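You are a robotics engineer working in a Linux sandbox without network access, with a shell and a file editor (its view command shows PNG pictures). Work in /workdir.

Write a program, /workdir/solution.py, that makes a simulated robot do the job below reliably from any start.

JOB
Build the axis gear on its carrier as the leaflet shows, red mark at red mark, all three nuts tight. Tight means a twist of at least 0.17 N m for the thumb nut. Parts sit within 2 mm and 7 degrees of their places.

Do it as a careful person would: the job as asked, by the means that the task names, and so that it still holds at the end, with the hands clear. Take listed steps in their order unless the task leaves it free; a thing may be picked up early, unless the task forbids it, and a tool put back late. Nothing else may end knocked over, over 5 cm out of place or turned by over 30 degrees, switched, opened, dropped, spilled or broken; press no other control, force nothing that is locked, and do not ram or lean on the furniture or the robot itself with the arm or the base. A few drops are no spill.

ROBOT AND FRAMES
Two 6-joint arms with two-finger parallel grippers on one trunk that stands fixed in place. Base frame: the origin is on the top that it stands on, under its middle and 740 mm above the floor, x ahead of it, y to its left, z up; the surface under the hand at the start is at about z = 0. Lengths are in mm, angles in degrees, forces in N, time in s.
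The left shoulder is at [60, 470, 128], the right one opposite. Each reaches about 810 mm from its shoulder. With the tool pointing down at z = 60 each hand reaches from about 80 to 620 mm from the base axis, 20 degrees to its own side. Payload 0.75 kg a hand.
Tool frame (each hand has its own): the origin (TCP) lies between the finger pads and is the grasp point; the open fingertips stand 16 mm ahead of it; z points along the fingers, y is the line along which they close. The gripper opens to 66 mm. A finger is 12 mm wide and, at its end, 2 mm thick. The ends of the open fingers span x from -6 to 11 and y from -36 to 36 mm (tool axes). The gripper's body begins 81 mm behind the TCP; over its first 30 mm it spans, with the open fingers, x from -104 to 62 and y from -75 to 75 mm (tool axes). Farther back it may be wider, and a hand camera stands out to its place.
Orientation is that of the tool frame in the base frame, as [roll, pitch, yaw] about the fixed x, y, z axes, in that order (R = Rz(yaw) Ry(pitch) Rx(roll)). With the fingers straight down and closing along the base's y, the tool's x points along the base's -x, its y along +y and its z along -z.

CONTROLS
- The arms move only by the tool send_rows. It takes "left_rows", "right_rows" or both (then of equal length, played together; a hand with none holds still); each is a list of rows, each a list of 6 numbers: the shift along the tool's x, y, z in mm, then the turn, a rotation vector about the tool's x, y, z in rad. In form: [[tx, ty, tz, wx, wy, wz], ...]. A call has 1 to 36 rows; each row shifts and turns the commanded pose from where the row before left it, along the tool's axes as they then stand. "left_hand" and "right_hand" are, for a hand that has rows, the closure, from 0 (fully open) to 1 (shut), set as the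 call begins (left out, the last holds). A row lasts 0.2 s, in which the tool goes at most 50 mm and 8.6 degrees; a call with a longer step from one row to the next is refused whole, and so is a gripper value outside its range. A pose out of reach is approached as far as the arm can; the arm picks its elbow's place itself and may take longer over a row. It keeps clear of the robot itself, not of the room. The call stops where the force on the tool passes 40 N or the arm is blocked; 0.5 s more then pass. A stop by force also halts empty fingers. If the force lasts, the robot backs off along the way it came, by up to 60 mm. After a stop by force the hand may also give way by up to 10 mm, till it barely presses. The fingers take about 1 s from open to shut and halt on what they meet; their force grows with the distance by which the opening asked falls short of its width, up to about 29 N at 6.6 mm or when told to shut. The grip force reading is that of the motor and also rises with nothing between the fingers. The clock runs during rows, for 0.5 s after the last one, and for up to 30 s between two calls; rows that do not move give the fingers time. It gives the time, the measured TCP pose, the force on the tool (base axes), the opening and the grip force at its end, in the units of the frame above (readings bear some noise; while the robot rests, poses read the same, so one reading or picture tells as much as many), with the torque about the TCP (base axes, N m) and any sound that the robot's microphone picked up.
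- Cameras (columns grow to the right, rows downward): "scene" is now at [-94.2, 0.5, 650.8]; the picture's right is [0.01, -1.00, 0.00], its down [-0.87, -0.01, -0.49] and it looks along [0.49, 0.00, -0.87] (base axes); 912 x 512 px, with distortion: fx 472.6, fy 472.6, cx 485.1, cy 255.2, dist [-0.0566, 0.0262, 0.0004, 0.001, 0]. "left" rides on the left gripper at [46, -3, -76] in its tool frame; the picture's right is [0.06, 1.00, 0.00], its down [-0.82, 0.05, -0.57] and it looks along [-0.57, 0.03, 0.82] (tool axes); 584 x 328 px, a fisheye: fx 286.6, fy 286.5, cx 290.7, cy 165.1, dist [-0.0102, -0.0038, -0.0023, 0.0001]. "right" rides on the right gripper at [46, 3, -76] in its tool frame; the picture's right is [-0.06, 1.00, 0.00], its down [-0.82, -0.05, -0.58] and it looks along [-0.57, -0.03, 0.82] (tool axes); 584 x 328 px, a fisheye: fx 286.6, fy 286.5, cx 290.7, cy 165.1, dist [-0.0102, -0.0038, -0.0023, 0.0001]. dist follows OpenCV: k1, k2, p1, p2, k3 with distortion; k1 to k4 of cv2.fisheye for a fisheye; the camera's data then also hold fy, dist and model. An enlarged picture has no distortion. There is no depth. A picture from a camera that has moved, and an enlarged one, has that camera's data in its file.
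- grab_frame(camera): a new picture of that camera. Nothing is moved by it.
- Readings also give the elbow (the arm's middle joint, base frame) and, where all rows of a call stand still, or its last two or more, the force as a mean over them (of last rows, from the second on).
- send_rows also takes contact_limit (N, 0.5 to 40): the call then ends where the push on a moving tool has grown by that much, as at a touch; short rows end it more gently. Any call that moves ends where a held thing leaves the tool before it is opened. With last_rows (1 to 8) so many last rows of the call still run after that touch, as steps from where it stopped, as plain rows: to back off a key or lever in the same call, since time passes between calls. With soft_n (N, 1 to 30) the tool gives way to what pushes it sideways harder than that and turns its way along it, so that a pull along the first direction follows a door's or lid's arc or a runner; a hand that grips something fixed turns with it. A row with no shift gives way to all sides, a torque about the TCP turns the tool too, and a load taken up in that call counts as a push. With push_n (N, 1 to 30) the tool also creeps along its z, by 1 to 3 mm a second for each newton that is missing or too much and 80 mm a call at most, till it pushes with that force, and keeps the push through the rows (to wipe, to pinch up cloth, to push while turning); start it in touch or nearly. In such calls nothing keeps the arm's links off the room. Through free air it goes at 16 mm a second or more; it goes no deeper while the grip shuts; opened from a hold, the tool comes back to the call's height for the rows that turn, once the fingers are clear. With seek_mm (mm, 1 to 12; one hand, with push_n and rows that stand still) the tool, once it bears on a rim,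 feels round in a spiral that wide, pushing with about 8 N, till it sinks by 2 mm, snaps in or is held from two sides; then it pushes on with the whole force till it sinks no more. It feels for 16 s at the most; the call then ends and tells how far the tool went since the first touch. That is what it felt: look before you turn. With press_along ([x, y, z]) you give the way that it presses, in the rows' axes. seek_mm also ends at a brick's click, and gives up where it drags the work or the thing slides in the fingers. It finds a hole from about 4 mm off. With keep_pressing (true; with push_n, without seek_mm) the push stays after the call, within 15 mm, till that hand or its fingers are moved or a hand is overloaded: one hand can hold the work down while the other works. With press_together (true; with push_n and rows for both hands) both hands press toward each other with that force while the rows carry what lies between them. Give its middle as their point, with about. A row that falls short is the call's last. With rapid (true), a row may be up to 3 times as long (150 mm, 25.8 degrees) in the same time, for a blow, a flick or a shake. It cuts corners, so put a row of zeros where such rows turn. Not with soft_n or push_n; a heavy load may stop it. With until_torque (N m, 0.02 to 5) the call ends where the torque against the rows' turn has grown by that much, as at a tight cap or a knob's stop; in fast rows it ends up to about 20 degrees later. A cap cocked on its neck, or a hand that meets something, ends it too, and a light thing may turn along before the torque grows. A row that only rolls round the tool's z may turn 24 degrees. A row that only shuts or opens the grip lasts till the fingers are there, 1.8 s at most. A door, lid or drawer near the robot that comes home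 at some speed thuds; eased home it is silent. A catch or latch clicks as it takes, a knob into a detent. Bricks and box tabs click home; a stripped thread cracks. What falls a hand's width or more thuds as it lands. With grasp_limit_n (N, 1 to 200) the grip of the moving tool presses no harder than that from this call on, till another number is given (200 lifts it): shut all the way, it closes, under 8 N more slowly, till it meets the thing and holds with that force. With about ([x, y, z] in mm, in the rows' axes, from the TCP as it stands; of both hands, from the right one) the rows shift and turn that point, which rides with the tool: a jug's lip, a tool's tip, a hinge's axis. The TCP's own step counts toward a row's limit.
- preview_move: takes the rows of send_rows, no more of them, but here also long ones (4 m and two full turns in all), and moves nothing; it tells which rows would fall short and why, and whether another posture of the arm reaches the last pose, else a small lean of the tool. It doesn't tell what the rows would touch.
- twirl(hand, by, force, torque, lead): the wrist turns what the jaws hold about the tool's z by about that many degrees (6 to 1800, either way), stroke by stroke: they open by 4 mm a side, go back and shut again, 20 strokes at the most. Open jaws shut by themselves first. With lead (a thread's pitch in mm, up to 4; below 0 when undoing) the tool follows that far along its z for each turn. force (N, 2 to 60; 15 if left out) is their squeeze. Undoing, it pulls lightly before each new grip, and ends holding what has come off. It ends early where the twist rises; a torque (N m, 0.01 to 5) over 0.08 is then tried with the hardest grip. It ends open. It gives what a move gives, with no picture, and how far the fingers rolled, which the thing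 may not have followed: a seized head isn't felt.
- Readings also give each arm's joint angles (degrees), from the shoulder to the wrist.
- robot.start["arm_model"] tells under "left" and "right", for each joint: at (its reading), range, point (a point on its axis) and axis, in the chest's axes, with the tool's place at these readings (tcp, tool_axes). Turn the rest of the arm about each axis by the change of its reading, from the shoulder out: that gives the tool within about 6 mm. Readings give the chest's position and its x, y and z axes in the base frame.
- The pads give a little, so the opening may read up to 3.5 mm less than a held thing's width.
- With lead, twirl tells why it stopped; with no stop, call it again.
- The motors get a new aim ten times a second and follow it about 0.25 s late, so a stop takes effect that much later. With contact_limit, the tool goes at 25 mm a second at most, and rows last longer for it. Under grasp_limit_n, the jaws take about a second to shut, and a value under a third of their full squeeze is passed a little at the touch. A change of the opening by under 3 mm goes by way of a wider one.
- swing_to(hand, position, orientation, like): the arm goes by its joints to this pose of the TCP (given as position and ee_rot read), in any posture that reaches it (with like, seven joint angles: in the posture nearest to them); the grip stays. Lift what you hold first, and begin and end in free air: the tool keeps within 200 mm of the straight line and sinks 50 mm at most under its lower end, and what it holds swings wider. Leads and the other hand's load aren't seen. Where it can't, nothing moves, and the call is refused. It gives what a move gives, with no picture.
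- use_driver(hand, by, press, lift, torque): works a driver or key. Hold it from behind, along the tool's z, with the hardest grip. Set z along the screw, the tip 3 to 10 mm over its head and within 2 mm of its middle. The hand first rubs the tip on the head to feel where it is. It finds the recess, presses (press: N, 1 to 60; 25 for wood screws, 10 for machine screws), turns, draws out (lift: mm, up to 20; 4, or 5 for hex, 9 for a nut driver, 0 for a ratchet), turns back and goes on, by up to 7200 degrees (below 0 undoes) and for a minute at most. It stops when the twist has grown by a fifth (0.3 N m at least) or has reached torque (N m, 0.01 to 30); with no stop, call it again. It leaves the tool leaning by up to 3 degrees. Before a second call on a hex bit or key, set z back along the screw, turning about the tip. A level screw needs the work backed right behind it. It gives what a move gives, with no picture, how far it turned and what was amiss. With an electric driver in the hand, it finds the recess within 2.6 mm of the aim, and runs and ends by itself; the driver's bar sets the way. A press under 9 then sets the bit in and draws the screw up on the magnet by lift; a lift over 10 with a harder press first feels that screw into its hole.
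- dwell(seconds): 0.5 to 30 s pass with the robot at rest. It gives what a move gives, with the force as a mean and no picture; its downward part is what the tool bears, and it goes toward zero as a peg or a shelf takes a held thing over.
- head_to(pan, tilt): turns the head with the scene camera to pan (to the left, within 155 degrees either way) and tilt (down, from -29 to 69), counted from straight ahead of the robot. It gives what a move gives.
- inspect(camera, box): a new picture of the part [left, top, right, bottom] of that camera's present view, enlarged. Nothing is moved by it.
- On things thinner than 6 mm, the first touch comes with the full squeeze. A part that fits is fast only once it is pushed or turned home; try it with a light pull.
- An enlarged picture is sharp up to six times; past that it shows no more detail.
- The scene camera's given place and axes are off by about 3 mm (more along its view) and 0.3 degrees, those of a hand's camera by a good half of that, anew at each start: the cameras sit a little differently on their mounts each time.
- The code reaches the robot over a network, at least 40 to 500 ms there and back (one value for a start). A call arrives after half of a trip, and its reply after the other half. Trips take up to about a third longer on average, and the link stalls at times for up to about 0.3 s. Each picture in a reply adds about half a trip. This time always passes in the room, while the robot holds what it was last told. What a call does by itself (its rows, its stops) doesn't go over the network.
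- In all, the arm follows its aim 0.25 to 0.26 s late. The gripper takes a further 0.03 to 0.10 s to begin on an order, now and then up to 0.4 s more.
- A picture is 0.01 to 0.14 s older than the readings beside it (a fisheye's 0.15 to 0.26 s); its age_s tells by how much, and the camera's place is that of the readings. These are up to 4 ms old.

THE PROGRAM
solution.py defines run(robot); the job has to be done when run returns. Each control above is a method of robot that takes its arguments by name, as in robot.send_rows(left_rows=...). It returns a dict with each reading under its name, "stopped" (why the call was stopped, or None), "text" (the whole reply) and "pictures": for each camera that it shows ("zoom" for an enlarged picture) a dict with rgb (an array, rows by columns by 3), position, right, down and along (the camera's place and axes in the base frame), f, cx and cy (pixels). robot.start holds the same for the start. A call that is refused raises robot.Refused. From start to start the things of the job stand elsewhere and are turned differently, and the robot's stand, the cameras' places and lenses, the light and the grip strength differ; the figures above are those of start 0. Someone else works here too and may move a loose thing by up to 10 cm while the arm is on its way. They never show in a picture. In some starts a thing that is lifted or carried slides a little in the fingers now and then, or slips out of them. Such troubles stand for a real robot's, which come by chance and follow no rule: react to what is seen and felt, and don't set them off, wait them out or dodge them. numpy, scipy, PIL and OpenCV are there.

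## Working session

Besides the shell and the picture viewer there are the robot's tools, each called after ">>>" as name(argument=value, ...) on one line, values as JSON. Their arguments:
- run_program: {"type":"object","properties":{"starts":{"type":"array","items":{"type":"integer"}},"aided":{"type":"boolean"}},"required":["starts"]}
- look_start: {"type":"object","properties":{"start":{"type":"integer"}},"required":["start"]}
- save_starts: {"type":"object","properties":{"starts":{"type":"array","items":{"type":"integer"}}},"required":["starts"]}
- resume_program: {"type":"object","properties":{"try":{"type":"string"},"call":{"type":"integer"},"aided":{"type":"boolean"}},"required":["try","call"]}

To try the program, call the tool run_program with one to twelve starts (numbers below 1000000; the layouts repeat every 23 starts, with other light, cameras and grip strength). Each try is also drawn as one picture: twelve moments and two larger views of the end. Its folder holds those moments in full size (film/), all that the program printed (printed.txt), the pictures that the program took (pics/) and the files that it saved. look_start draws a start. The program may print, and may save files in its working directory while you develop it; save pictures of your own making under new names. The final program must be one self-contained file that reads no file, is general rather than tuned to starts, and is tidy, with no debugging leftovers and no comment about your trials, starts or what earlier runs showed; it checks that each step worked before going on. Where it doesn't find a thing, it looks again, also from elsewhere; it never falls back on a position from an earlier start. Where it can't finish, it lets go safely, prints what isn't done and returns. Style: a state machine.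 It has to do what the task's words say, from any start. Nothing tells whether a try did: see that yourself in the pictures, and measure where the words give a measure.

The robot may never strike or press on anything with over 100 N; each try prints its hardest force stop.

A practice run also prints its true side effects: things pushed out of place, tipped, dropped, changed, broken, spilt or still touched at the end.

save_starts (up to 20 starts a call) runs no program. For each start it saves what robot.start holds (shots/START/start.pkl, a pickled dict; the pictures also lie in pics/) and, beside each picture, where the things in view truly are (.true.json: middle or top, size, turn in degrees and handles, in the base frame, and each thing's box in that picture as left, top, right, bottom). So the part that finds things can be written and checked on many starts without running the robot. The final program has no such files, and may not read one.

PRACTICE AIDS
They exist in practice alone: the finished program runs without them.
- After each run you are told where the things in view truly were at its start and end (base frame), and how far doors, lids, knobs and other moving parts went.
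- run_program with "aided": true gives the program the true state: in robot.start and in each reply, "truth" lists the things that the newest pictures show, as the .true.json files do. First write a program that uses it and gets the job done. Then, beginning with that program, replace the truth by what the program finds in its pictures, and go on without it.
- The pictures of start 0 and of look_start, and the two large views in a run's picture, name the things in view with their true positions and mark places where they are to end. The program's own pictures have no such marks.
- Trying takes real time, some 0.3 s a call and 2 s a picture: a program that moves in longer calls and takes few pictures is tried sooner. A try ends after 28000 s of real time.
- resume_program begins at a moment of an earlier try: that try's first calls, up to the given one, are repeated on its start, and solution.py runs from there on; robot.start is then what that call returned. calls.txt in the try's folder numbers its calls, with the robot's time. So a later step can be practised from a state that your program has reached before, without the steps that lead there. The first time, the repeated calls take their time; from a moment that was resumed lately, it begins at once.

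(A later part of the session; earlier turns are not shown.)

>>> run_program(starts=[0,1,3,6])

```text
start 0: the program ran to its end; ended at 628 s after 306 calls; force stops 0; side effects: none; picture: runs/014_start0/film.png
truly, at the start (base frame, mm): pin ring middle [350.0, 157.0, 13.0], turned -92.0 degrees; gold cam middle [409.0, -5.0, 5.0], turned -87.0 degrees; blue disc middle [122.0, 256.0, 5.0], turned -166.0 degrees; black cam middle [471.0, 213.0, 5.0], turned 81.0 degrees; red disc middle [452.0, 343.0, 5.0], turned 131.0 degrees; ring pin middle [191.0, -48.0, 24.0], turned -143.0 degrees; ring pin middle [92.0, -285.0, 24.0], turned -79.0 degrees; ring pin middle [416.0, -45.0, 24.0], turned 2.0 degrees; ring pin middle [412.0, -426.0, 24.0], turned 140.0 degrees; ring pin middle [436.0, 48.0, 24.0], turned -29.0 degrees; ring pin middle [243.0, 87.0, 24.0], turned -102.0 degrees; ring pin middle [184.0, -89.0, 24.0], turned -43.0 degrees; roller sleeve middle [378.0, -181.0, 17.0], turned -111.0 degrees; roller sleeve middle [114.0, 67.0, 17.0], turned -53.0 degrees; roller sleeve middle [159.0, -362.0, 17.0], turned 165.0 degrees; carrier cover middle [451.0, -180.0, 11.0], turned -66.0 degrees
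truly, at the end (base frame, mm): pin ring middle [305.0, -31.0, 31.0], turned -91.0 degrees; gold cam middle [305.0, -33.0, 37.0], turned -90.0 degrees; blue disc middle [305.0, -33.0, 37.0], turned -150.0 degrees; red disc middle [305.0, -27.0, 47.0], turned 89.0 degrees; ring pin middle [328.0, 16.0, 42.0], turned -52.0 degrees; ring pin middle [254.0, -18.0, 42.0], turned -95.0 degrees; ring pin middle [304.0, -83.0, 42.0], turned 20.0 degrees; ring pin middle [263.0, -63.0, 42.0], turned 168.0 degrees; ring pin middle [345.0, -64.0, 42.0], turned -43.0 degrees; ring pin middle [356.0, -20.0, 42.0], turned -129.0 degrees; ring pin middle [282.0, 16.0, 42.0], turned -25.0 degrees; roller sleeve middle [333.0, -30.0, 49.0], turned -110.0 degrees; roller sleeve middle [291.0, -6.0, 49.0], turned -69.0 degrees; roller sleeve middle [291.0, -54.0, 49.0], turned 178.0 degrees; carrier cover middle [311.0, -30.0, 77.0], turned -90.0 degrees; thumb nut middle [312.0, -449.0, 14.0], turned 3.0 degrees
trouble: a pose is out of reach
trouble: no free way leads there
trouble: no free way leads there
trouble: no free way leads there
calls 306 real 2039 s

start 1: the program ran to its end; ended at 177 s after 129 calls; force stops 2, the hardest at 43 N; side effects: none; picture: runs/014_start1/film.png
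truly, at the start (base frame, mm): pin ring middle [193.0, 273.0, 13.0], turned 95.0 degrees; gold cam middle [140.0, 120.0, 5.0], turned 96.0 degrees; blue disc middle [282.0, 463.0, 5.0], turned 27.0 degrees; black cam middle [464.0, 166.0, 5.0], turned 16.0 degrees; red disc middle [474.0, 395.0, 5.0], turned 81.0 degrees; ring pin middle [204.0, 17.0, 24.0], turned 24.0 degrees; ring pin middle [415.0, -257.0, 24.0], turned -58.0 degrees; ring pin middle [181.0, 73.0, 24.0], turned 60.0 degrees; ring pin middle [196.0, -337.0, 24.0], turned -132.0 degrees; ring pin middle [456.0, -202.0, 24.0], turned -95.0 degrees; ring pin middle [427.0, 70.0, 24.0], turned 114.0 degrees; ring pin middle [172.0, -262.0, 24.0], turned -95.0 degrees; roller sleeve middle [352.0, -300.0, 17.0], turned -7.0 degrees; roller sleeve middle [104.0, -153.0, 17.0], turned 44.0 degrees; roller sleeve middle [123.0, 35.0, 17.0], turned 97.0 degrees; carrier cover middle [284.0, -385.0, 11.0], turned -161.0 degrees
truly, at the end (base frame, mm): pin ring middle [305.0, 70.0, 31.0], turned -90.0 degrees; gold cam middle [305.0, 67.0, 37.0], turned -85.0 degrees; blue disc middle [291.0, 461.0, 5.0], turned 26.0 degrees; black cam middle [464.0, 166.0, 5.0], turned 16.0 degrees; red disc middle [474.0, 395.0, 5.0], turned 81.0 degrees; ring pin middle [204.0, 17.0, 24.0], turned 24.0 degrees; ring pin middle [415.0, -257.0, 24.0], turned -58.0 degrees; ring pin middle [181.0, 73.0, 24.0], turned 60.0 degrees; ring pin middle [196.0, -337.0, 24.0], turned -132.0 degrees; ring pin middle [456.0, -202.0, 24.0], turned -95.0 degrees; ring pin middle [427.0, 70.0, 24.0], turned 114.0 degrees; ring pin middle [172.0, -262.0, 24.0], turned -95.0 degrees; roller sleeve middle [352.0, -300.0, 17.0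], turned -7.0 degrees; roller sleeve middle [104.0, -153.0, 17.0], turned 44.0 degrees; roller sleeve middle [123.0, 35.0, 17.0], turned 97.0 degrees; carrier cover middle [284.0, -385.0, 11.0], turned -161.0 degrees
trouble: the blue disc is not where it was
trouble: the grip missed the blue disc
trouble: the blue disc is not where it was
trouble: the left arm was stopped: stopped in row 10 (left hand): the force on the tool passed its limit at 43 N (the readings are from after the stop); the commanded pose is now the measured one
calls 129 real 711 s

start 3: the program ran to its end; ended at 592 s after 383 calls; force stops 1, the hardest at 47 N; side effects: gear nut is still touched; picture: runs/014_start3/film.png
truly, at the start (base frame, mm): pin ring middle [137.0, 146.0, 13.0], turned 69.0 degrees; gold cam middle [448.0, 239.0, 5.0], turned 162.0 degrees; blue disc middle [283.0, 388.0, 5.0], turned -77.0 degrees; black cam middle [598.0, 228.0, 5.0], turned 78.0 degrees; red disc middle [455.0, 382.0, 5.0], turned 150.0 degrees; ring pin middle [461.0, 176.0, 24.0], turned 20.0 degrees; ring pin middle [442.0, -235.0, 24.0], turned 46.0 degrees; ring pin middle [469.0, -105.0, 24.0], turned 55.0 degrees; ring pin middle [76.0, -96.0, 24.0], turned -36.0 degrees; ring pin middle [383.0, -204.0, 24.0], turned -46.0 degrees; ring pin middle [395.0, -108.0, 24.0], turned 159.0 degrees; ring pin middle [166.0, -68.0, 24.0], turned -72.0 degrees; roller sleeve middle [434.0, 28.0, 17.0], turned -9.0 degrees; roller sleeve middle [496.0, -303.0, 17.0], turned -47.0 degrees; roller sleeve middle [392.0, -263.0, 17.0], turned 128.0 degrees; carrier cover middle [180.0, -5.0, 11.0], turned 96.0 degrees
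truly, at the end (base frame, mm): pin ring middle [305.0, 20.0, 31.0], turned -90.0 degrees; gold cam middle [305.0, 17.0, 37.0], turned -90.0 degrees; blue disc middle [305.0, 18.0, 37.0], turned -31.0 degrees; black cam middle [305.0, 23.0, 47.0], turned -94.0 degrees; red disc middle [306.0, 23.0, 47.0], turned 90.0 degrees; ring pin middle [356.0, 31.0, 42.0], turned 114.0 degrees; ring pin middle [265.0, -13.0, 42.0], turned 58.0 degrees; ring pin middle [346.0, -12.0, 42.0], turned 72.0 degrees; ring pin middle [283.0, 65.0, 55.0], turned -34.0 degrees; ring pin middle [254.0, 31.0, 42.0], turned -32.0 degrees; ring pin middle [306.0, -32.0, 42.0], turned -169.0 degrees; ring pin middle [327.0, 67.0, 42.0], turned -57.0 degrees; roller sleeve middle [333.0, 20.0, 49.0], turned 8.0 degrees; roller sleeve middle [291.0, -4.0, 49.0], turned 42.0 degrees; roller sleeve middle [291.0, 44.0, 49.0], turned -171.0 degrees; carrier cover middle [302.0, 14.0, 77.0], turned 150.0 degrees
trouble: the ring is not where it was
trouble: the grip missed the blue disc
trouble: the blue disc is not where it was
trouble: the cover is not where it was
trouble: the cover is not where it was
trouble: a pose is out of reach
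calls 383 real 2071 s

start 6: the program ran to its end; ended at 180 s after 128 calls; force stops 3, the hardest at 47 N; side effects: none; picture: runs/014_start6/film.png
truly, at the start (base frame, mm): pin ring middle [163.0, 66.0, 13.0], turned 171.0 degrees; gold cam middle [391.0, 61.0, 5.0], turned 74.0 degrees; blue disc middle [163.0, 286.0, 5.0], turned 64.0 degrees; black cam middle [318.0, 53.0, 5.0], turned 164.0 degrees; red disc middle [386.0, 265.0, 5.0], turned -24.0 degrees; ring pin middle [550.0, -352.0, 24.0], turned 2.0 degrees; ring pin middle [375.0, -205.0, 24.0], turned 3.0 degrees; ring pin middle [136.0, -102.0, 24.0], turned -178.0 degrees; ring pin middle [426.0, -443.0, 24.0], turned -12.0 degrees; ring pin middle [177.0, -123.0, 24.0], turned -162.0 degrees; ring pin middle [447.0, -31.0, 24.0], turned -96.0 degrees; ring pin middle [446.0, -364.0, 24.0], turned 128.0 degrees; roller sleeve middle [384.0, -389.0, 17.0], turned -18.0 degrees; roller sleeve middle [373.0, -285.0, 17.0], turned -58.0 degrees; roller sleeve middle [132.0, -264.0, 17.0], turned -27.0 degrees; carrier cover middle [431.0, -282.0, 11.0], turned -92.0 degrees
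truly, at the end (base frame, mm): pin ring middle [304.0, -80.0, 31.0], turned -95.0 degrees; gold cam middle [305.0, -83.0, 37.0], turned -89.0 degrees; blue disc middle [172.0, 267.0, 5.0], turned 65.0 degrees; black cam middle [318.0, 53.0, 5.0], turned 164.0 degrees; red disc middle [386.0, 265.0, 5.0], turned -24.0 degrees; ring pin middle [550.0, -352.0, 24.0], turned 2.0 degrees; ring pin middle [375.0, -205.0, 24.0], turned 3.0 degrees; ring pin middle [136.0, -102.0, 24.0], turned -178.0 degrees; ring pin middle [426.0, -443.0, 24.0], turned -12.0 degrees; ring pin middle [177.0, -123.0, 24.0], turned -162.0 degrees; ring pin middle [447.0, -31.0, 24.0], turned -96.0 degrees; ring pin middle [446.0, -364.0, 24.0], turned 128.0 degrees; roller sleeve middle [384.0, -389.0, 17.0], turned -18.0 degrees; roller sleeve middle [373.0, -285.0, 17.0], turned -58.0 degrees; roller sleeve middle [132.0, -264.0, 17.0], turned -27.0 degrees; carrier cover middle [431.0, -282.0, 11.0], turned -92.0 degrees
trouble: the left arm was stopped: stopped in row 10 (left hand): the force on the tool passed its limit at 47 N (the readings are from after the stop); the commanded pose is now the measured one
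trouble: the left arm was stopped: stopped in row 8 (left hand): the force on the tool passed its limit at 41 N (the readings are from after the stop); the commanded pose is now the measured one
trouble: the left arm was stopped: stopped in row 8 (left hand): the force on the tool passed its limit at 40 N (the readings are from after the stop); the commanded pose is now the measured one
trouble: the blue disc is not where it was
calls 128 real 716 s
```

```bash
cd /workdir
cd runs; grep -n "blue" 014_start1/trace.txt | head -3; sed -n '/== choose blue/,$p' 014_start1/trace.txt | cut -c1-190 | head -50; echo; sed -n '/== choose blue/,$p' 014_start6/trace.txt | cut -c1-190 | head -24
```

```text
80:[67 98] == choose blue disc
81:[67 98] == approach blue disc left lean 0 cost 5.5  [287.01 465.3    0.  ]
83:[69 101]     fit blue disc share 0.17 n 282 [ 1.02 -0.79 -2.61  0.    0.01  0.43]
[67 98] == choose blue disc
[67 98] == approach blue disc left lean 0 cost 5.5  [287.01 465.3    0.  ]
[69 101]   look 17
[69 101]     fit blue disc share 0.17 n 282 [ 1.02 -0.79 -2.61  0.    0.01  0.43]
[69 101] PRINT trouble: the blue disc is not where it was
[69 101] == recover blue disc
[70 102]   grip 42 -> 42.1 0.1
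[70 102] == survey blue disc
[84 104] == calibrate blue disc
[84 104] == choose blue disc
[84 104] == approach blue disc left lean 0 cost 5.5  [286.99 465.55   0.  ]
[86 121]   look 18
[86 121]     fit blue disc share 0.63 n 292 [ 1.83 -1.2  -7.82  0.05  0.04  0.65]
[86 121] == grasp blue disc
[87 124]   miss [1.24 0.27 4.4 ] dq [-0.1  -0.72 -0.42  0.04  0.95  0.01] F [-4.5  0.3 20.6]
[88 126]   miss [0.9  0.08 4.24] dq [ 0.12 -0.67 -0.42 -0.24  1.02  0.33] F [-9.6  0.5 33.3]
[89 129]   miss [0.38 0.28 4.16] dq [ 0.14 -0.67 -0.39 -0.34  1.11  0.33] F [-10.5   1.9  37.3]
[90 130]   TEXT send_rows stopped in row 1 (left hand): the force on the tool passed its limit at 40 N (the readings are from after the stop); the commanded pose is now the measured one | le
[90 130]   grip 0 -> 35.9 0.1
[90 130] PRINT trouble: the grip missed the blue disc
[90 130] == recover blue disc
[91 131]   grip 42 -> 41.5 0.0
[91 131] == survey blue disc
[107 134] == calibrate blue disc
[107 134] == choose blue disc
[107 134] == approach blue disc left lean 0 cost 5.5  [291.89 463.65   0.  ]
[109 151]   look 19
[109 151]     fit blue disc share 0.13 n 268 [ 0.25 -0.05 -0.46  0.01  0.01 -1.66]
[109 151] PRINT trouble: the blue disc is not where it was
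[109 151] == recover blue disc
[110 152]   grip 42 -> 42.1 0.1
[110 152] == survey blue disc
[124 154] == calibrate blue disc
[124 154] == choose blue disc
[124 154] == approach blue disc left lean 0 cost 5.5  [291.89 463.65   0.  ]
[126 169]   look 20
[126 169]     fit blue disc share 0.66 n 293 [ 1.86 -1.42 -7.57  0.02  0.04  0.68]
[126 169] == grasp blue disc
[127 172]   miss [0.26 0.44 4.12] dq [-0.15 -0.82 -0.19  0.07  0.82 -0.41] F [-5.3  0.1 20.2]
[128 174]   miss [0.93 0.19 4.02] dq [ 0.19 -0.63 -0.39 -0.42  0.93  0.7 ] F [-8.8  1.5 33.3]
[129 177]   TEXT send_rows stopped in row 10 (left hand): the force on the tool passed its limit at 43 N (the readings are from after the stop); the commanded pose is now the measured one | 
[129 177] PRINT trouble: the left arm was stopped: stopped in row 10 (left hand): the force on the tool passed its limit at 43 N (the readings are from after the stop); the commanded pose is
[129 177] PRINT calls 129 real 711 s

[65 98] == choose blue disc
[65 98] == approach blue disc left lean 10 cost 9.6  [163.46 283.58   0.  ]
[67 101]   look 17
[67 101]     fit blue disc share 0.78 n 367 [-1.73 -3.2  -6.38  0.1  -0.1   0.33]
[67 101] == grasp blue disc
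[68 103]   miss [ 3.36 -6.61  9.82] dq [ 0.07 -1.72 -0.97  0.13  0.96  0.54] F [-2.7  9.  34.4]
[69 106]   TEXT send_rows stopped in row 10 (left hand): the force on the tool passed its limit at 47 N (the readings are from after the stop); the commanded pose is now the measured one | l
[69 106] PRINT trouble: the left arm was stopped: stopped in row 10 (left hand): the force on the tool passed its limit at 47 N (the readings are from after the stop); the commanded pose is 
[69 106] == recover blue disc
[70 107]   grip 42 -> 41.5 0.1
[70 107] == survey blue disc
[86 111] == calibrate blue disc
[86 111] == choose blue disc
[86 111] == approach blue disc left lean 10 cost 9.6  [165.81 281.81   0.  ]
[88 130]   look 18
[88 130]     fit blue disc share 0.78 n 364 [-0.73 -3.37 -7.    0.11 -0.05  0.46]
[88 130] == grasp blue disc
[89 132]   TEXT send_rows stopped in row 8 (left hand): the force on the tool passed its limit at 41 N (the readings are from after the stop); the commanded pose is now the measured one | le
[89 132] PRINT trouble: the left arm was stopped: stopped in row 8 (left hand): the force on the tool passed its limit at 41 N (the readings are from after the stop); the commanded pose is n
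[89 132] == recover blue disc
[90 133]   grip 42 -> 41.9 0.3
[90 133] == survey blue disc
[106 137] == calibrate blue disc
[106 137] == choose blue disc
```

```bash
cd /workdir/runs; grep PRINT 014_start0/trace.txt | cut -c1-120; grep PRINT 014_start3/trace.txt | cut -c1-120;  sed -n '/== choose cover/,$p' 014_start0/trace.txt | cut -c1-400 | head -60
```

```text
[53 74] PRINT ring off by [ 0.1 -0.1  0.7  0.4  0.2 -0.3] 0.64
[76 116] PRINT gold cam off by [ 0.  -0.   1.7 -0.3  0.  -0.5] 0.59
[90 140] PRINT blue disc off by [ 0.2  0.   0.7 -0.2 -0.3  0.2] 0.63
[111 180] PRINT black cam off by [ 0.1  0.7  1.  -0.6  0.3 -0.5] 0.69
[126 206] PRINT red disc off by [ 0.9 -0.2  0.9 -0.1 -0.2 -1.6] 0.7
[140 229] PRINT sleeve off by [ 0.2  0.5  0.7  0.  -0.2  0. ] 0.57
[154 252] PRINT sleeve off by [-0.1  0.2  0.6  0.3  0.1  0. ] 0.7
[169 278] PRINT sleeve off by [ 0.2  0.  -0.5  0.   0.1  0. ] 0.39
[183 299] PRINT pin off by [-0.7  1.6  1.3 -0.6  0.1  0. ] 0.7
[198 323] PRINT pin off by [-0.5 -0.1 -0.2 -0.6 -0.6 -0. ] 0.7
[213 347] PRINT pin off by [-0.3 -0.1  0.4  0.3 -0.7 -0. ] 0.66
[227 371] PRINT pin off by [-0.7  0.   1.2  0.1 -0.4 -0. ] 0.75
[241 393] PRINT pin off by [-0.  -0.8  0.4  0.5 -0.2 -0. ] 0.79
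[256 418] PRINT pin off by [-0.1  0.2 -0.5 -0.  -0.5 -0. ] 0.63
[271 444] PRINT pin off by [-0.5  0.3  0.7  0.3 -0.5 -0. ] 0.59
[288 473] PRINT cover off by [-0.2  0.2  0.5 -0.4  0.3  0.2] 0.48
[300 521] PRINT [327.92 -30.18 108.54]
[301 598] PRINT [330.1  -31.25  97.73]
[302 623] PRINT [327.22 -31.6   95.95]
[303 624] PRINT trouble: a pose is out of reach
[304 626] PRINT trouble: no free way leads there
[305 627] PRINT trouble: no free way leads there
[306 628] PRINT trouble: no free way leads there
[306 628] PRINT calls 306 real 2039 s
[39 52] PRINT trouble: the ring is not where it was
[70 104] PRINT ring off by [-0.2 -0.2  0.6  0.3  0.   0.4] 0.58
[84 128] PRINT gold cam off by [-0.1  0.2  1.2 -0.7  0.2  0.5] 0.68
[90 140] PRINT trouble: the grip missed the blue disc
[109 162] PRINT trouble: the blue disc is not where it was
[139 208] PRINT blue disc off by [-0.4  0.8 -0.3 -0.2  0.1 -1.9] 0.57
[162 248] PRINT black cam off by [-0.1  0.5  1.1 -0.2 -0.1  0.3] 0.73
[177 274] PRINT red disc off by [ 0.1 -0.2  0.3  0.1 -0.   0.3] 0.71
[193 302] PRINT sleeve off by [-0.4  0.3  0.4  0.1 -0.2 -0. ] 0.69
[208 327] PRINT sleeve off by [-0.2  0.2  1.   0.3  0.1  0. ] 0.61
[223 354] PRINT sleeve off by [-0.3  0.6  1.4  0.   0.5  0. ] 0.57
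[238 377] PRINT pin off by [-0.4 -0.3  2.  -0.1  0.1 -0. ] 0.56
[251 396] PRINT pin off by [-0.5  0.1  1.3 -0.1 -0.5 -0. ] 0.7
[267 424] PRINT pin off by [-0.2 -0.4  0.5  0.  -0.2 -0. ] 0.72
[283 453] PRINT pin off by [ 0.3 -0.1  0.2  0.2 -0.5  0. ] 0.72
[298 479] PRINT pin off by [ 0.2 -0.1  0.2 -0.5  0.1 -0. ] 0.38
[311 499] PRINT pin off by [ 0.1  0.2 -0.1  0.1 -0.5 -0. ] 0.67
[324 519] PRINT pin off by [-0.3 -0.2  1.3 -0.  -0.  -0. ] 0.57
[326 523] PRINT trouble: the cover is not where it was
[343 538] PRINT trouble: the cover is not where it was
[373 574] PRINT cover off by [-0.2 -0.3  0.8  0.3  0.4 -0.1] 0.58
[383 592] PRINT trouble: a pose is out of reach
[383 592] PRINT calls 383 real 2071 s
[271 444] == choose cover
[271 444] == approach cover right lean 0 cost 1.7  [ 442.27 -178.4     0.  ]
[273 446]   look 72
[273 446]     fit cover share 0.56 n 319 [-0.02  1.4  -4.07 -0.03  0.02 -0.14]
[273 446] == grasp cover
[274 449]   miss [-0.69 -2.04  0.81] dq [-0.18 -0.58  0.85  0.08 -0.57 -0.33] F [1.5 1.1 2.6]
[275 451]   miss [-1.08 -1.91 -0.5 ] dq [-0.02 -0.37  0.76 -0.22 -0.48  0.37] F [1.  0.2 2.4]
[276 454]   miss [ 1.11 -0.48 -0.23] dq [-0.09  0.07 -0.08 -0.09 -0.08  0.16] F [1.  0.2 2.7]
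[277 455]   grip 0 -> 20.9 28.5
[277 455] == bring cover
[279 458]   look 73
[279 458]     fit cover share 0.48 n 215 [ 1.55 -0.18  1.45 -0.01 -0.55  0.98]
[279 458]     fit cover share 0.35 n 216 [ 0.39 -0.79 -0.24 -1.43 -1.85 -0.15]
[279 458]     fit base share 0.39 n 1372 [ 1.13 -1.08 -3.06 -0.12  0.05 -0.52]
[279 458] == insert cover
[280 461]   miss [ 0.13 -1.88 -2.72] dq [-0.12 -0.19  0.85  0.   -0.58  0.03] F [0.4 0.5 3.5]
[281 464]   miss [-0.64 -1.48 -0.4 ] dq [-0.02 -0.22  0.46  0.   -0.1   0.14] F [2.1 2.6 2.1]
[282 466]   miss [ 0.14  0.07 -0.65] dq [ 0.02 -0.01  0.14 -0.07 -0.2  -0.13] F [1.8 2.  1.7]
[283 466]   look 74
[283 466]     fit cover share 0.50 n 212 [ 0.14 -0.16  0.16  0.66 -0.71 -0.55]
[283 466]     fit base share 0.31 n 1222 [0.12 0.07 1.61 0.12 0.1  0.  ]
[284 470]   miss [-0.81  0.14  1.45] dq [ 0.1  -0.05 -0.2  -0.03  0.32  0.1 ] F [1.9 1.2 1.9]
[284 470] == lower cover
[285 471]   miss [-0.14  0.16  1.79] dq [ 0.08 -0.27  0.11 -0.12 -0.09  0.12] F [0.1 0.4 1.4]
[285 471] == release cover
[286 472]   grip 29 -> 29.1 0.2
[287 473] == check cover
[288 473]   look 75
[288 473]     fit base share 0.35 n 1462 [-0.16  0.16  1.92  0.17  0.12 -0.09]
[288 473]     fit cover share 0.48 n 277 [-0.17  0.23  0.5  -0.4   0.33  0.24]
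[288 473] PRINT cover off by [-0.2  0.2  0.5 -0.4  0.3  0.2] 0.48
[288 473] == choose thumb nut
[288 473] == approach thumb nut right lean 0 cost 1.7  [ 386.81 -293.43    0.  ]
[290 476]   look 76
[290 476]     fit thumb nut share 0.71 n 168 [ 0.48  0.25 -2.39 -0.02  0.02 -0.  ]
[290 476] == grasp thumb nut
[291 478]   miss [-0.89 -2.05 -0.3 ] dq [-0.28 -0.23  0.42  0.12 -0.18 -0.37] F [1.2 0.  3.3]
[292 481]   miss [-1.18 -0.9  -0.22] dq [ 0.04 -0.29  0.49 -0.17 -0.35  0.13] F [0.9 0.1 2.6]
[293 482]   grip 0 -> 20.9 29.1
[293 482] == bring thumb nut
[295 485]   look 77
[295 485]     fit thumb nut share 0.65 n 115 [ 1.46 -1.24  1.02 -0.05  0.2   0.  ]
[295 485]     fit base share 0.36 n 1422 [ 1.71  1.45 -0.18 -0.06  0.06 -0.45]
[295 485] == insert thumb nut
[296 488]   miss [-0.96 -2.05 -1.03] dq [-0.1  -0.27  0.66  0.16 -0.14 -0.12] F [0.8 2.2 2.1]
[297 490]   miss [-0.03 -1.07 -0.5 ] dq [ 0.05 -0.32  0.65 -0.24 -0.45  0.17] F [1.6 2.4 2. ]
[298 490]   look 78
[298 490]     fit thumb nut share 0.66 n 115 [-0.59 -0.05 -0.45 -0.03 -0.04  0.  ]
[298 490]     fit base share 0.38 n 1064 [-0.34 -1.48 -1.05  0.1  -0.16  0.  ]
[299 494]   miss [0.02 0.31 0.73] dq [ 0.05 -0.14  0.11 -0.08 -0.16 -0.02] F [3.9 5.7 9.2]
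[299 494] == tighten thumb nut
[300 521]   TEXT twirl the arm has no room for the strokes | fingers rolled: 153.0 / strokes: 5 / stopped: the arm has no room for the strokes
[300 521] PRINT [327.92 -30.18 108.54]
[301 598]   TEXT twirl None | fingers rolled: 2.0 / strokes: 3
[301 598] PRINT [330.1  -31.25  97.73]
[302 623]   TEXT twirl the arm has no room for the strokes | fingers rolled: 3.0 / strokes: 3 / stopped: the arm has no room for the strokes
[302 623] PRINT [327.22 -31.6   95.95]
[302 623] == release thumb nut
[303 624]   grip 28.8 -> 29.6 0.0
[303 624] PRINT trouble: a pose is out of reach
```

```bash
cd /workdir; ls; ls dev dev/src runs; wc -l dev/src/*.py dev/*.py
```

```text
dev
pics
runs
shots
solution.py
src
start0
dev:
__pycache__
build.py
bundle.py
core.py
dbg.py
kin.py
lib.py
m0.py
mk.py
probe.py
room0.pkl
room1.pkl
room10.pkl
room11.pkl
room2.pkl
room3.pkl
room4.pkl
room5.pkl
room6.pkl
room7.pkl
room8.pkl
room9.pkl
t1.py
t10.py
t11.py
t12.py
t13.py
t14.py
t15.py
t16.py
t17.py
t2.py
t3.py
t4.py
t5.py
t6.py
t7.py
t8.py
t9.py
view.py
x_dev.py
x_fr.py
x_log.py
x_parts.py
x_survey.py

runs:
003_start4
004_start4
005_start0
006_start0
007_start0
008_start0
009_start0
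009_start1
009_start10
009_start11
009_start2
009_start3
009_start4
009_start5
009_start6
009_start7
009_start8
009_start9
010_start0
011_start0
012_start0
012_start1
013_start0
013_start1
013_start3
013_start5
014_start0
014_start1
014_start3
014_start6
     6 dev/build.py
    21 dev/bundle.py
   288 dev/core.py
    38 dev/dbg.py
    24 dev/kin.py
  1484 dev/lib.py
    18 dev/m0.py
    14 dev/mk.py
    41 dev/probe.py
    12 dev/t1.py
    26 dev/t10.py
    15 dev/t11.py
    16 dev/t12.py
    18 dev/t13.py
    20 dev/t14.py
    17 dev/t15.py
    11 dev/t16.py
    13 dev/t17.py
    14 dev/t2.py
    32 dev/t3.py
    13 dev/t4.py
    31 dev/t5.py
     9 dev/t6.py
    22 dev/t7.py
    68 dev/t8.py
     9 dev/t9.py
    13 dev/view.py
    88 dev/x_dev.py
    55 dev/x_fr.py
    35 dev/x_log.py
    28 dev/x_parts.py
    14 dev/x_survey.py
  2513 totalls: cannot access 'dev/src': No such file or directory
wc: 'dev/src/*.py': No such file or directory
```

```bash
cd /workdir; wc -l src/*; cat src/a_geometry.py src/b_shapes.py src/c_parts.py
```

```text
   78 src/a_geometry.py
   97 src/b_shapes.py
  161 src/c_parts.py
  184 src/d_pictures.py
  218 src/e_room.py
  257 src/f_arm.py
  179 src/g_plan.py
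  296 src/h_job.py
 1470 total
import functools

import numpy as np
import cv2
from scipy.optimize import least_squares
from scipy.spatial.transform import Rotation

UP = np.array([0.0, 0.0, 1.0])


# ---------------------------------------------------------------- geometry

def turn(vector):
    """Rotation matrix of a rotation vector given in degrees."""
    return cv2.Rodrigues(np.radians(np.asarray(vector, float)))[0]


def turn_of(matrix):
    """Rotation vector, in degrees, of a rotation matrix."""
    return np.degrees(Rotation.from_matrix(matrix[:3, :3]).as_rotvec())


def frame(place=(0, 0, 0), axes=None, yaw=0.0):
    T = np.eye(4)
    T[:3, :3] = turn([0, 0, yaw]) if axes is None else axes
    T[:3, 3] = place
    return T


def inv(T):
    return frame(-T[:3, :3].T @ T[:3, 3], T[:3, :3].T)


def carry(T, points):
    return np.asarray(points, float) @ T[:3, :3].T + T[:3, 3]


def nudge(T, step):
    """T shifted (mm) and turned (degrees) in its own axes."""
    return T @ frame(step[:3], turn(step[3:]))


def step_between(A, B):
    D = inv(A) @ B
    return np.r_[D[:3, 3], turn_of(D)]


def norm(v):
    return np.linalg.norm(v, axis=-1)


def unit(v):
    v = np.asarray(v, float)
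    return v / np.maximum(norm(v), 1e-12)[..., None]


def wrap(angle, period=360.0):
    return (angle + period / 2) % period - period / 2


def heading(angle):
    return np.array([np.cos(np.radians(angle)), np.sin(np.radians(angle)), 0.0])


def bearing(v):
    return float(np.degrees(np.arctan2(v[1], v[0])))


def yaw_of(T):
    return bearing([T[0, 0] + T[1, 1], T[1, 0] - T[0, 1]])


def lean_of(T):
    return float(np.degrees(np.arccos(np.clip(T[2, 2], -1, 1))))


class Trouble(Exception):
    """A step did not go as planned."""
# ---------------------------------------------------------------- shapes

def circle(radius, centre=(0, 0), count=96):
    a = (np.arange(count) + 0.5) * 2 * np.pi / count
    return np.c_[np.cos(a), np.sin(a)] * radius + np.asarray(centre)[:2]


def rectangle(half_x, half_y):
    return np.array([[-1, -1], [1, -1], [1, 1], [-1, 1]], float) * [half_x, half_y]


def dee(radius, flat, centre=(0, 0)):
    outline = circle(radius)
    outline[:, 1] = np.maximum(outline[:, 1], -flat)
    return outline + centre


def resample(outline, spacing, least=16):
    """Evenly spaced points of a closed outline, with their tangents."""
    closed = np.vstack([outline, outline[:1]])
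    s = np.r_[0, np.cumsum(norm(np.diff(closed, axis=0)))]
    count = max(least, int(s[-1] / spacing))
    at = (np.arange(count) + 0.5) * s[-1] / count

    def point(t):
        return np.c_[np.interp(t % s[-1], s, closed[:, 0]), np.interp(t % s[-1], s, closed[:, 1])]
    return point(at), unit(point(at + 0.4) - point(at - 0.4))


class Shape:
    """A body made of upright slabs, with the edges that a camera can see on it.

    Its posts (x, y, radius, top) are a coarse stand-in that the hand keeps clear of.
    """
    CELL = 0.25

    def __init__(self, spacing):
        self.spacing = spacing
        self.points, self.tangents, self.posts = np.zeros((0, 3)), np.zeros((0, 3)), np.zeros((0, 4))
        self.walls, self.slabs = [], []

    def edge(self, outline, z):
        p, t = resample(outline, self.spacing)
        self.points = np.vstack([self.points, np.c_[p, np.full(len(p), z)]])
        self.tangents = np.vstack([self.tangents, np.c_[t, np.zeros(len(p))]])

    def slab(self, outline, z0, z1, holes=()):
        low, high = outline.min(0) - 1, outline.max(0) + 1
        mask = np.zeros(np.ceil((high - low) / self.CELL).astype(int)[::-1] + 1, np.uint8)
        for loop, value in [(outline, 1)] + [(hole, 0) for hole in holes]:
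            cv2.fillPoly(mask, [np.round((loop - low) / self.CELL * 16).astype(np.int32)], value, shift=4)
        mask = cv2.erode(mask, cv2.getStructuringElement(cv2.MORPH_ELLIPSE, (5, 5)))
        self.slabs.append((np.r_[low, z0 + 0.3], np.r_[high, z1 - 0.3], mask.astype(bool)))

    def column(self, outline, z0, z1, holes=()):
        """A slab whose outline is seen against what lies behind it."""
        count = max(2, int((z1 - z0) / self.spacing))
        p, t = resample(outline, 0.5, 64)
        self.walls.append((p, np.c_[t[:, 1], -t[:, 0]], z0 + (np.arange(count) + 0.5) * (z1 - z0) / count))
        self.slab(outline, z0, z1, holes)

    def block(self, outline, z0, z1, holes=()):
        """A column with sharp edges."""
        self.column(outline, z0, z1, holes)
        self.edge(outline, z0)
        for loop in [outline, *holes]:
            self.edge(loop, z1)

    def post(self, places, radius, top):
        for place in np.atleast_2d(places):
            self.posts = np.vstack([self.posts, [place[0], place[1], radius, top]])

    def edges(self, eye):
        """Points and directions of the edges and of the outline as seen from eye."""
        points, tangents = [self.points], [self.tangents]
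        for p, n, heights in self.walls:
            facing = ((eye[:2] - p) * n).sum(1) > 0
            for i in np.flatnonzero(facing != np.roll(facing, 1)):
                points.append(np.c_[np.tile((p[i] + p[i - 1]) / 2, (len(heights), 1)), heights])
                tangents.append(np.tile(UP, (len(heights), 1)))
        return np.vstack(points), np.vstack(tangents)

    def hides(self, points, eye):
        """Which of the points lie behind this body."""
        hidden = np.zeros(len(points), bool)
        ray = eye - points
        ray[np.abs(ray) < 1e-9] = 1e-9
        for low, high, mask in self.slabs:
            a, b = (low - points) / ray, (high - points) / ray
            enter = np.maximum(np.minimum(a, b).max(1), 0)
            leave = np.minimum(np.maximum(a, b).min(1), 1)
            k = np.flatnonzero((enter < leave) & ~hidden)
            if len(k):
                t = enter[k, None] + (leave - enter)[k, None] * np.linspace(0, 1, 16)
                cell = np.round((points[k, None, :2] + t[..., None] * ray[k, None, :2] - low[:2]) / self.CELL).astype(int)
                hidden[k] = mask[cell[..., 1], cell[..., 0]].any(1)
        return hidden
# ---------------------------------------------------------------- parts
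# Each part's frame lies under its middle and has the base's axes when it is in place; the red marks are at -x.

MIDDLE = np.zeros(3)
STUDS = [heading(a) * 28 for a in (0, 120, 240)]
DISC_HOLES = [heading(a) * 28 for a in range(0, 360, 60)]
PIN_HOLES = [heading(k * 360 / 7 - 90) * 52 for k in range(7)]
THROW = 3.0
SEAT_Z, BOSS_Z, STUD_Z, SHAFT_Z = 17.0, 31.2, 81.0, 77.0


def grid(half_x, half_y, spacing):
    x, y = (np.linspace(-half, half, int(2 * half / spacing) + 2) for half in (half_x, half_y))
    return np.stack(np.meshgrid(x, y), -1).reshape(-1, 2)


def base_shape():
    s = Shape(3.0)
    s.block(rectangle(80, 80), 0, 6)
    s.edge(circle(68), SEAT_Z)
    s.slab(circle(68), 6, SEAT_Z)
    s.edge(circle(41), BOSS_Z - 1.5)
    s.edge(circle(39.5), BOSS_Z)
    s.slab(circle(41), SEAT_Z, BOSS_Z - 1.2)
    for corner in rectangle(68, 68):
        s.edge(circle(4.15, corner), 9.5)
    s.spacing = 1.5
    for stud in STUDS:
        s.edge(circle(3, stud), STUD_Z)
        s.column(circle(4, stud), BOSS_Z, STUD_Z - 1)
    s.edge(dee(5.9, 4.0), SHAFT_Z)
    s.column(dee(6, 4.1), BOSS_Z, SHAFT_Z)
    s.post(grid(68, 68, 18), 14, 9.5)
    s.post(MIDDLE, 68, SEAT_Z)
    s.post(MIDDLE, 41, BOSS_Z)
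    s.post(MIDDLE, 6, SHAFT_Z)
    s.post(STUDS, 4, STUD_Z)
    return s


def tray_shape():
    s = Shape(3.0)
    s.block(rectangle(65, 110), 0, 14.5)
    s.post(grid(54, 99, 16), 13, 14.5)
    return s


def leaflet_shape():
    s = Shape(6.0)
    s.edge(rectangle(148.5, 207.5) + [148.5, 0], 0)
    return s


def ring_shape():
    s = Shape(2.5)
    holes = [circle(6.35, place) for place in PIN_HOLES]
    s.block(circle(67.45), 0, 25, [circle(62.5)])
    s.edge(circle(41.3), 14)
    s.edge(circle(41.3), 0)
    s.slab(circle(64), 0, 14, [circle(41.3)] + holes)
    s.spacing = 1.5
    for hole in holes:
        s.edge(hole, 14)
    s.post(MIDDLE, 67.5, 14)
    s.post(circle(65, count=80), 2.8, 25)
    return s


def cam_shape(side):
    s = Shape(1.0)
    hole = dee(6.4, 4.35, (0, -side * THROW))
    s.block(circle(12.8), 0, 9.8, [hole])
    s.edge(hole, 0)
    s.post(MIDDLE, 12.8, 10)
    return s


def disc_shape(side):
    t = np.linspace(0, 2 * np.pi, 360, endpoint=False)
    track = 52.8 * np.exp(1j * t) - side * 2.9 * np.exp(7j * t)
    normal = 52.8 * np.exp(1j * t) - 7 * side * 2.9 * np.exp(7j * t)
    outline = track - 7.45 * normal / np.abs(normal)
    s = Shape(2.0)
    s.block(np.c_[outline.real, outline.imag], 0, 10, [circle(13.35)] + [circle(10.4, place) for place in DISC_HOLES])
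    s.post(MIDDLE, 43, 10)
    s.post([heading(a + 15 + 15 * side) * 30 for a in range(0, 360, 60)], 18.5, 10)
    return s


def sleeve_shape():
    s = Shape(0.8)
    for radius, z in ((6, 34), (6.94, 33), (4.95, 34), (4.28, 33.3), (6.94, 1.1)):
        s.edge(circle(radius), z)
    s.column(circle(6.94), 1, 33)
    s.post(MIDDLE, 7, 34)
    return s


def pin_shape():
    s = Shape(0.8)
    for radius, z in ((4.45, 48), (5.94, 46.5), (5.94, 1.6)):
        s.edge(circle(radius), z)
    s.column(circle(5.94), 1.5, 46.5)
    s.post(MIDDLE, 6, 48)
    return s


def cover_shape():
    s = Shape(1.5)
    outline = cv2.convexHull(np.vstack([circle(10.8, stud) for stud in STUDS]).astype(np.float32))[:, 0]
    s.block(outline.astype(float), 0.3, 5.4, [circle(5.0, stud) for stud in STUDS])
    s.edge(circle(10.4), 21)
    s.edge(circle(7.3), 21)
    s.column(circle(11), 6, 20.3)
    s.post(MIDDLE, 25, 6)
    s.post(STUDS + [0.6 * stud for stud in STUDS], 12, 6)
    s.post(MIDDLE, 11, 21)
    return s


def nut_shape():
    s = Shape(1.0)
    s.block(circle(10.9), 16.4, 27.5)
    s.edge(circle(5.1), 28)
    s.edge(circle(6.95), 0.3)
    s.column(circle(6.95), 0.3, 16.8)
    s.post(MIDDLE, 11, 28)
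    return s


class Kind:
    """A sort of part. Its colour shows on the face (radius, height); it looks the same every period degrees."""

    def __init__(self, name, shape, colour, face, period=0.0):
        self.name, self.shape, self.colour, self.period = name, shape, colour, period
        self.face = np.c_[circle(face[0], count=12), np.full(12, face[1])]
        self.radius, self.height = norm(shape.points[:, :2]).max(), shape.points[:, 2].max()
        self.body = [(shape, np.eye(4))]


BASE = Kind('base', base_shape(), 'black', (55, SEAT_Z), 360)
TRAY = Kind('tray', tray_shape(), 'grey', (40, 14.5), 180)
LEAFLET = Kind('leaflet', leaflet_shape(), 'grey', (1, 0), 360)
RING = Kind('ring', ring_shape(), 'grey', (44, 14), 360 / 7)
GOLD_CAM = Kind('gold cam', cam_shape(-1), 'gold', (11.3, 9.8), 360)
BLACK_CAM = Kind('black cam', cam_shape(1), 'black', (11.3, 9.8), 360)
BLUE_DISC = Kind('blue disc', disc_shape(-1), 'blue', (15.5, 10), 60)
RED_DISC = Kind('red disc', disc_shape(1), 'red', (15.5, 10), 60)
SLEEVE = Kind('sleeve', sleeve_shape(), 'gold', (5.6, 34))
PIN = Kind('pin', pin_shape(), 'grey', (2.8, 48))
COVER = Kind('cover', cover_shape(), 'green', (9, 21), 120)
NUT = Kind('thumb nut', nut_shape(), 'black', (8, 28))

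# The leaflet's steps: each part with its seat in the base's frame.
STEPS = ([(RING, UP * SEAT_Z),
          (GOLD_CAM, [0, -THROW, BOSS_Z]), (BLUE_DISC, [0, -THROW, BOSS_Z]),
          (BLACK_CAM, [0, THROW, BOSS_Z + 10]), (RED_DISC, [0, THROW, BOSS_Z + 10])]
         + [(SLEEVE, stud + UP * BOSS_Z) for stud in STUDS]
         + [(PIN, hole + UP * SEAT_Z) for hole in PIN_HOLES]
         + [(COVER, UP * 65.2)]
         + [(NUT, stud + UP * 70.5) for stud in STUDS])
```

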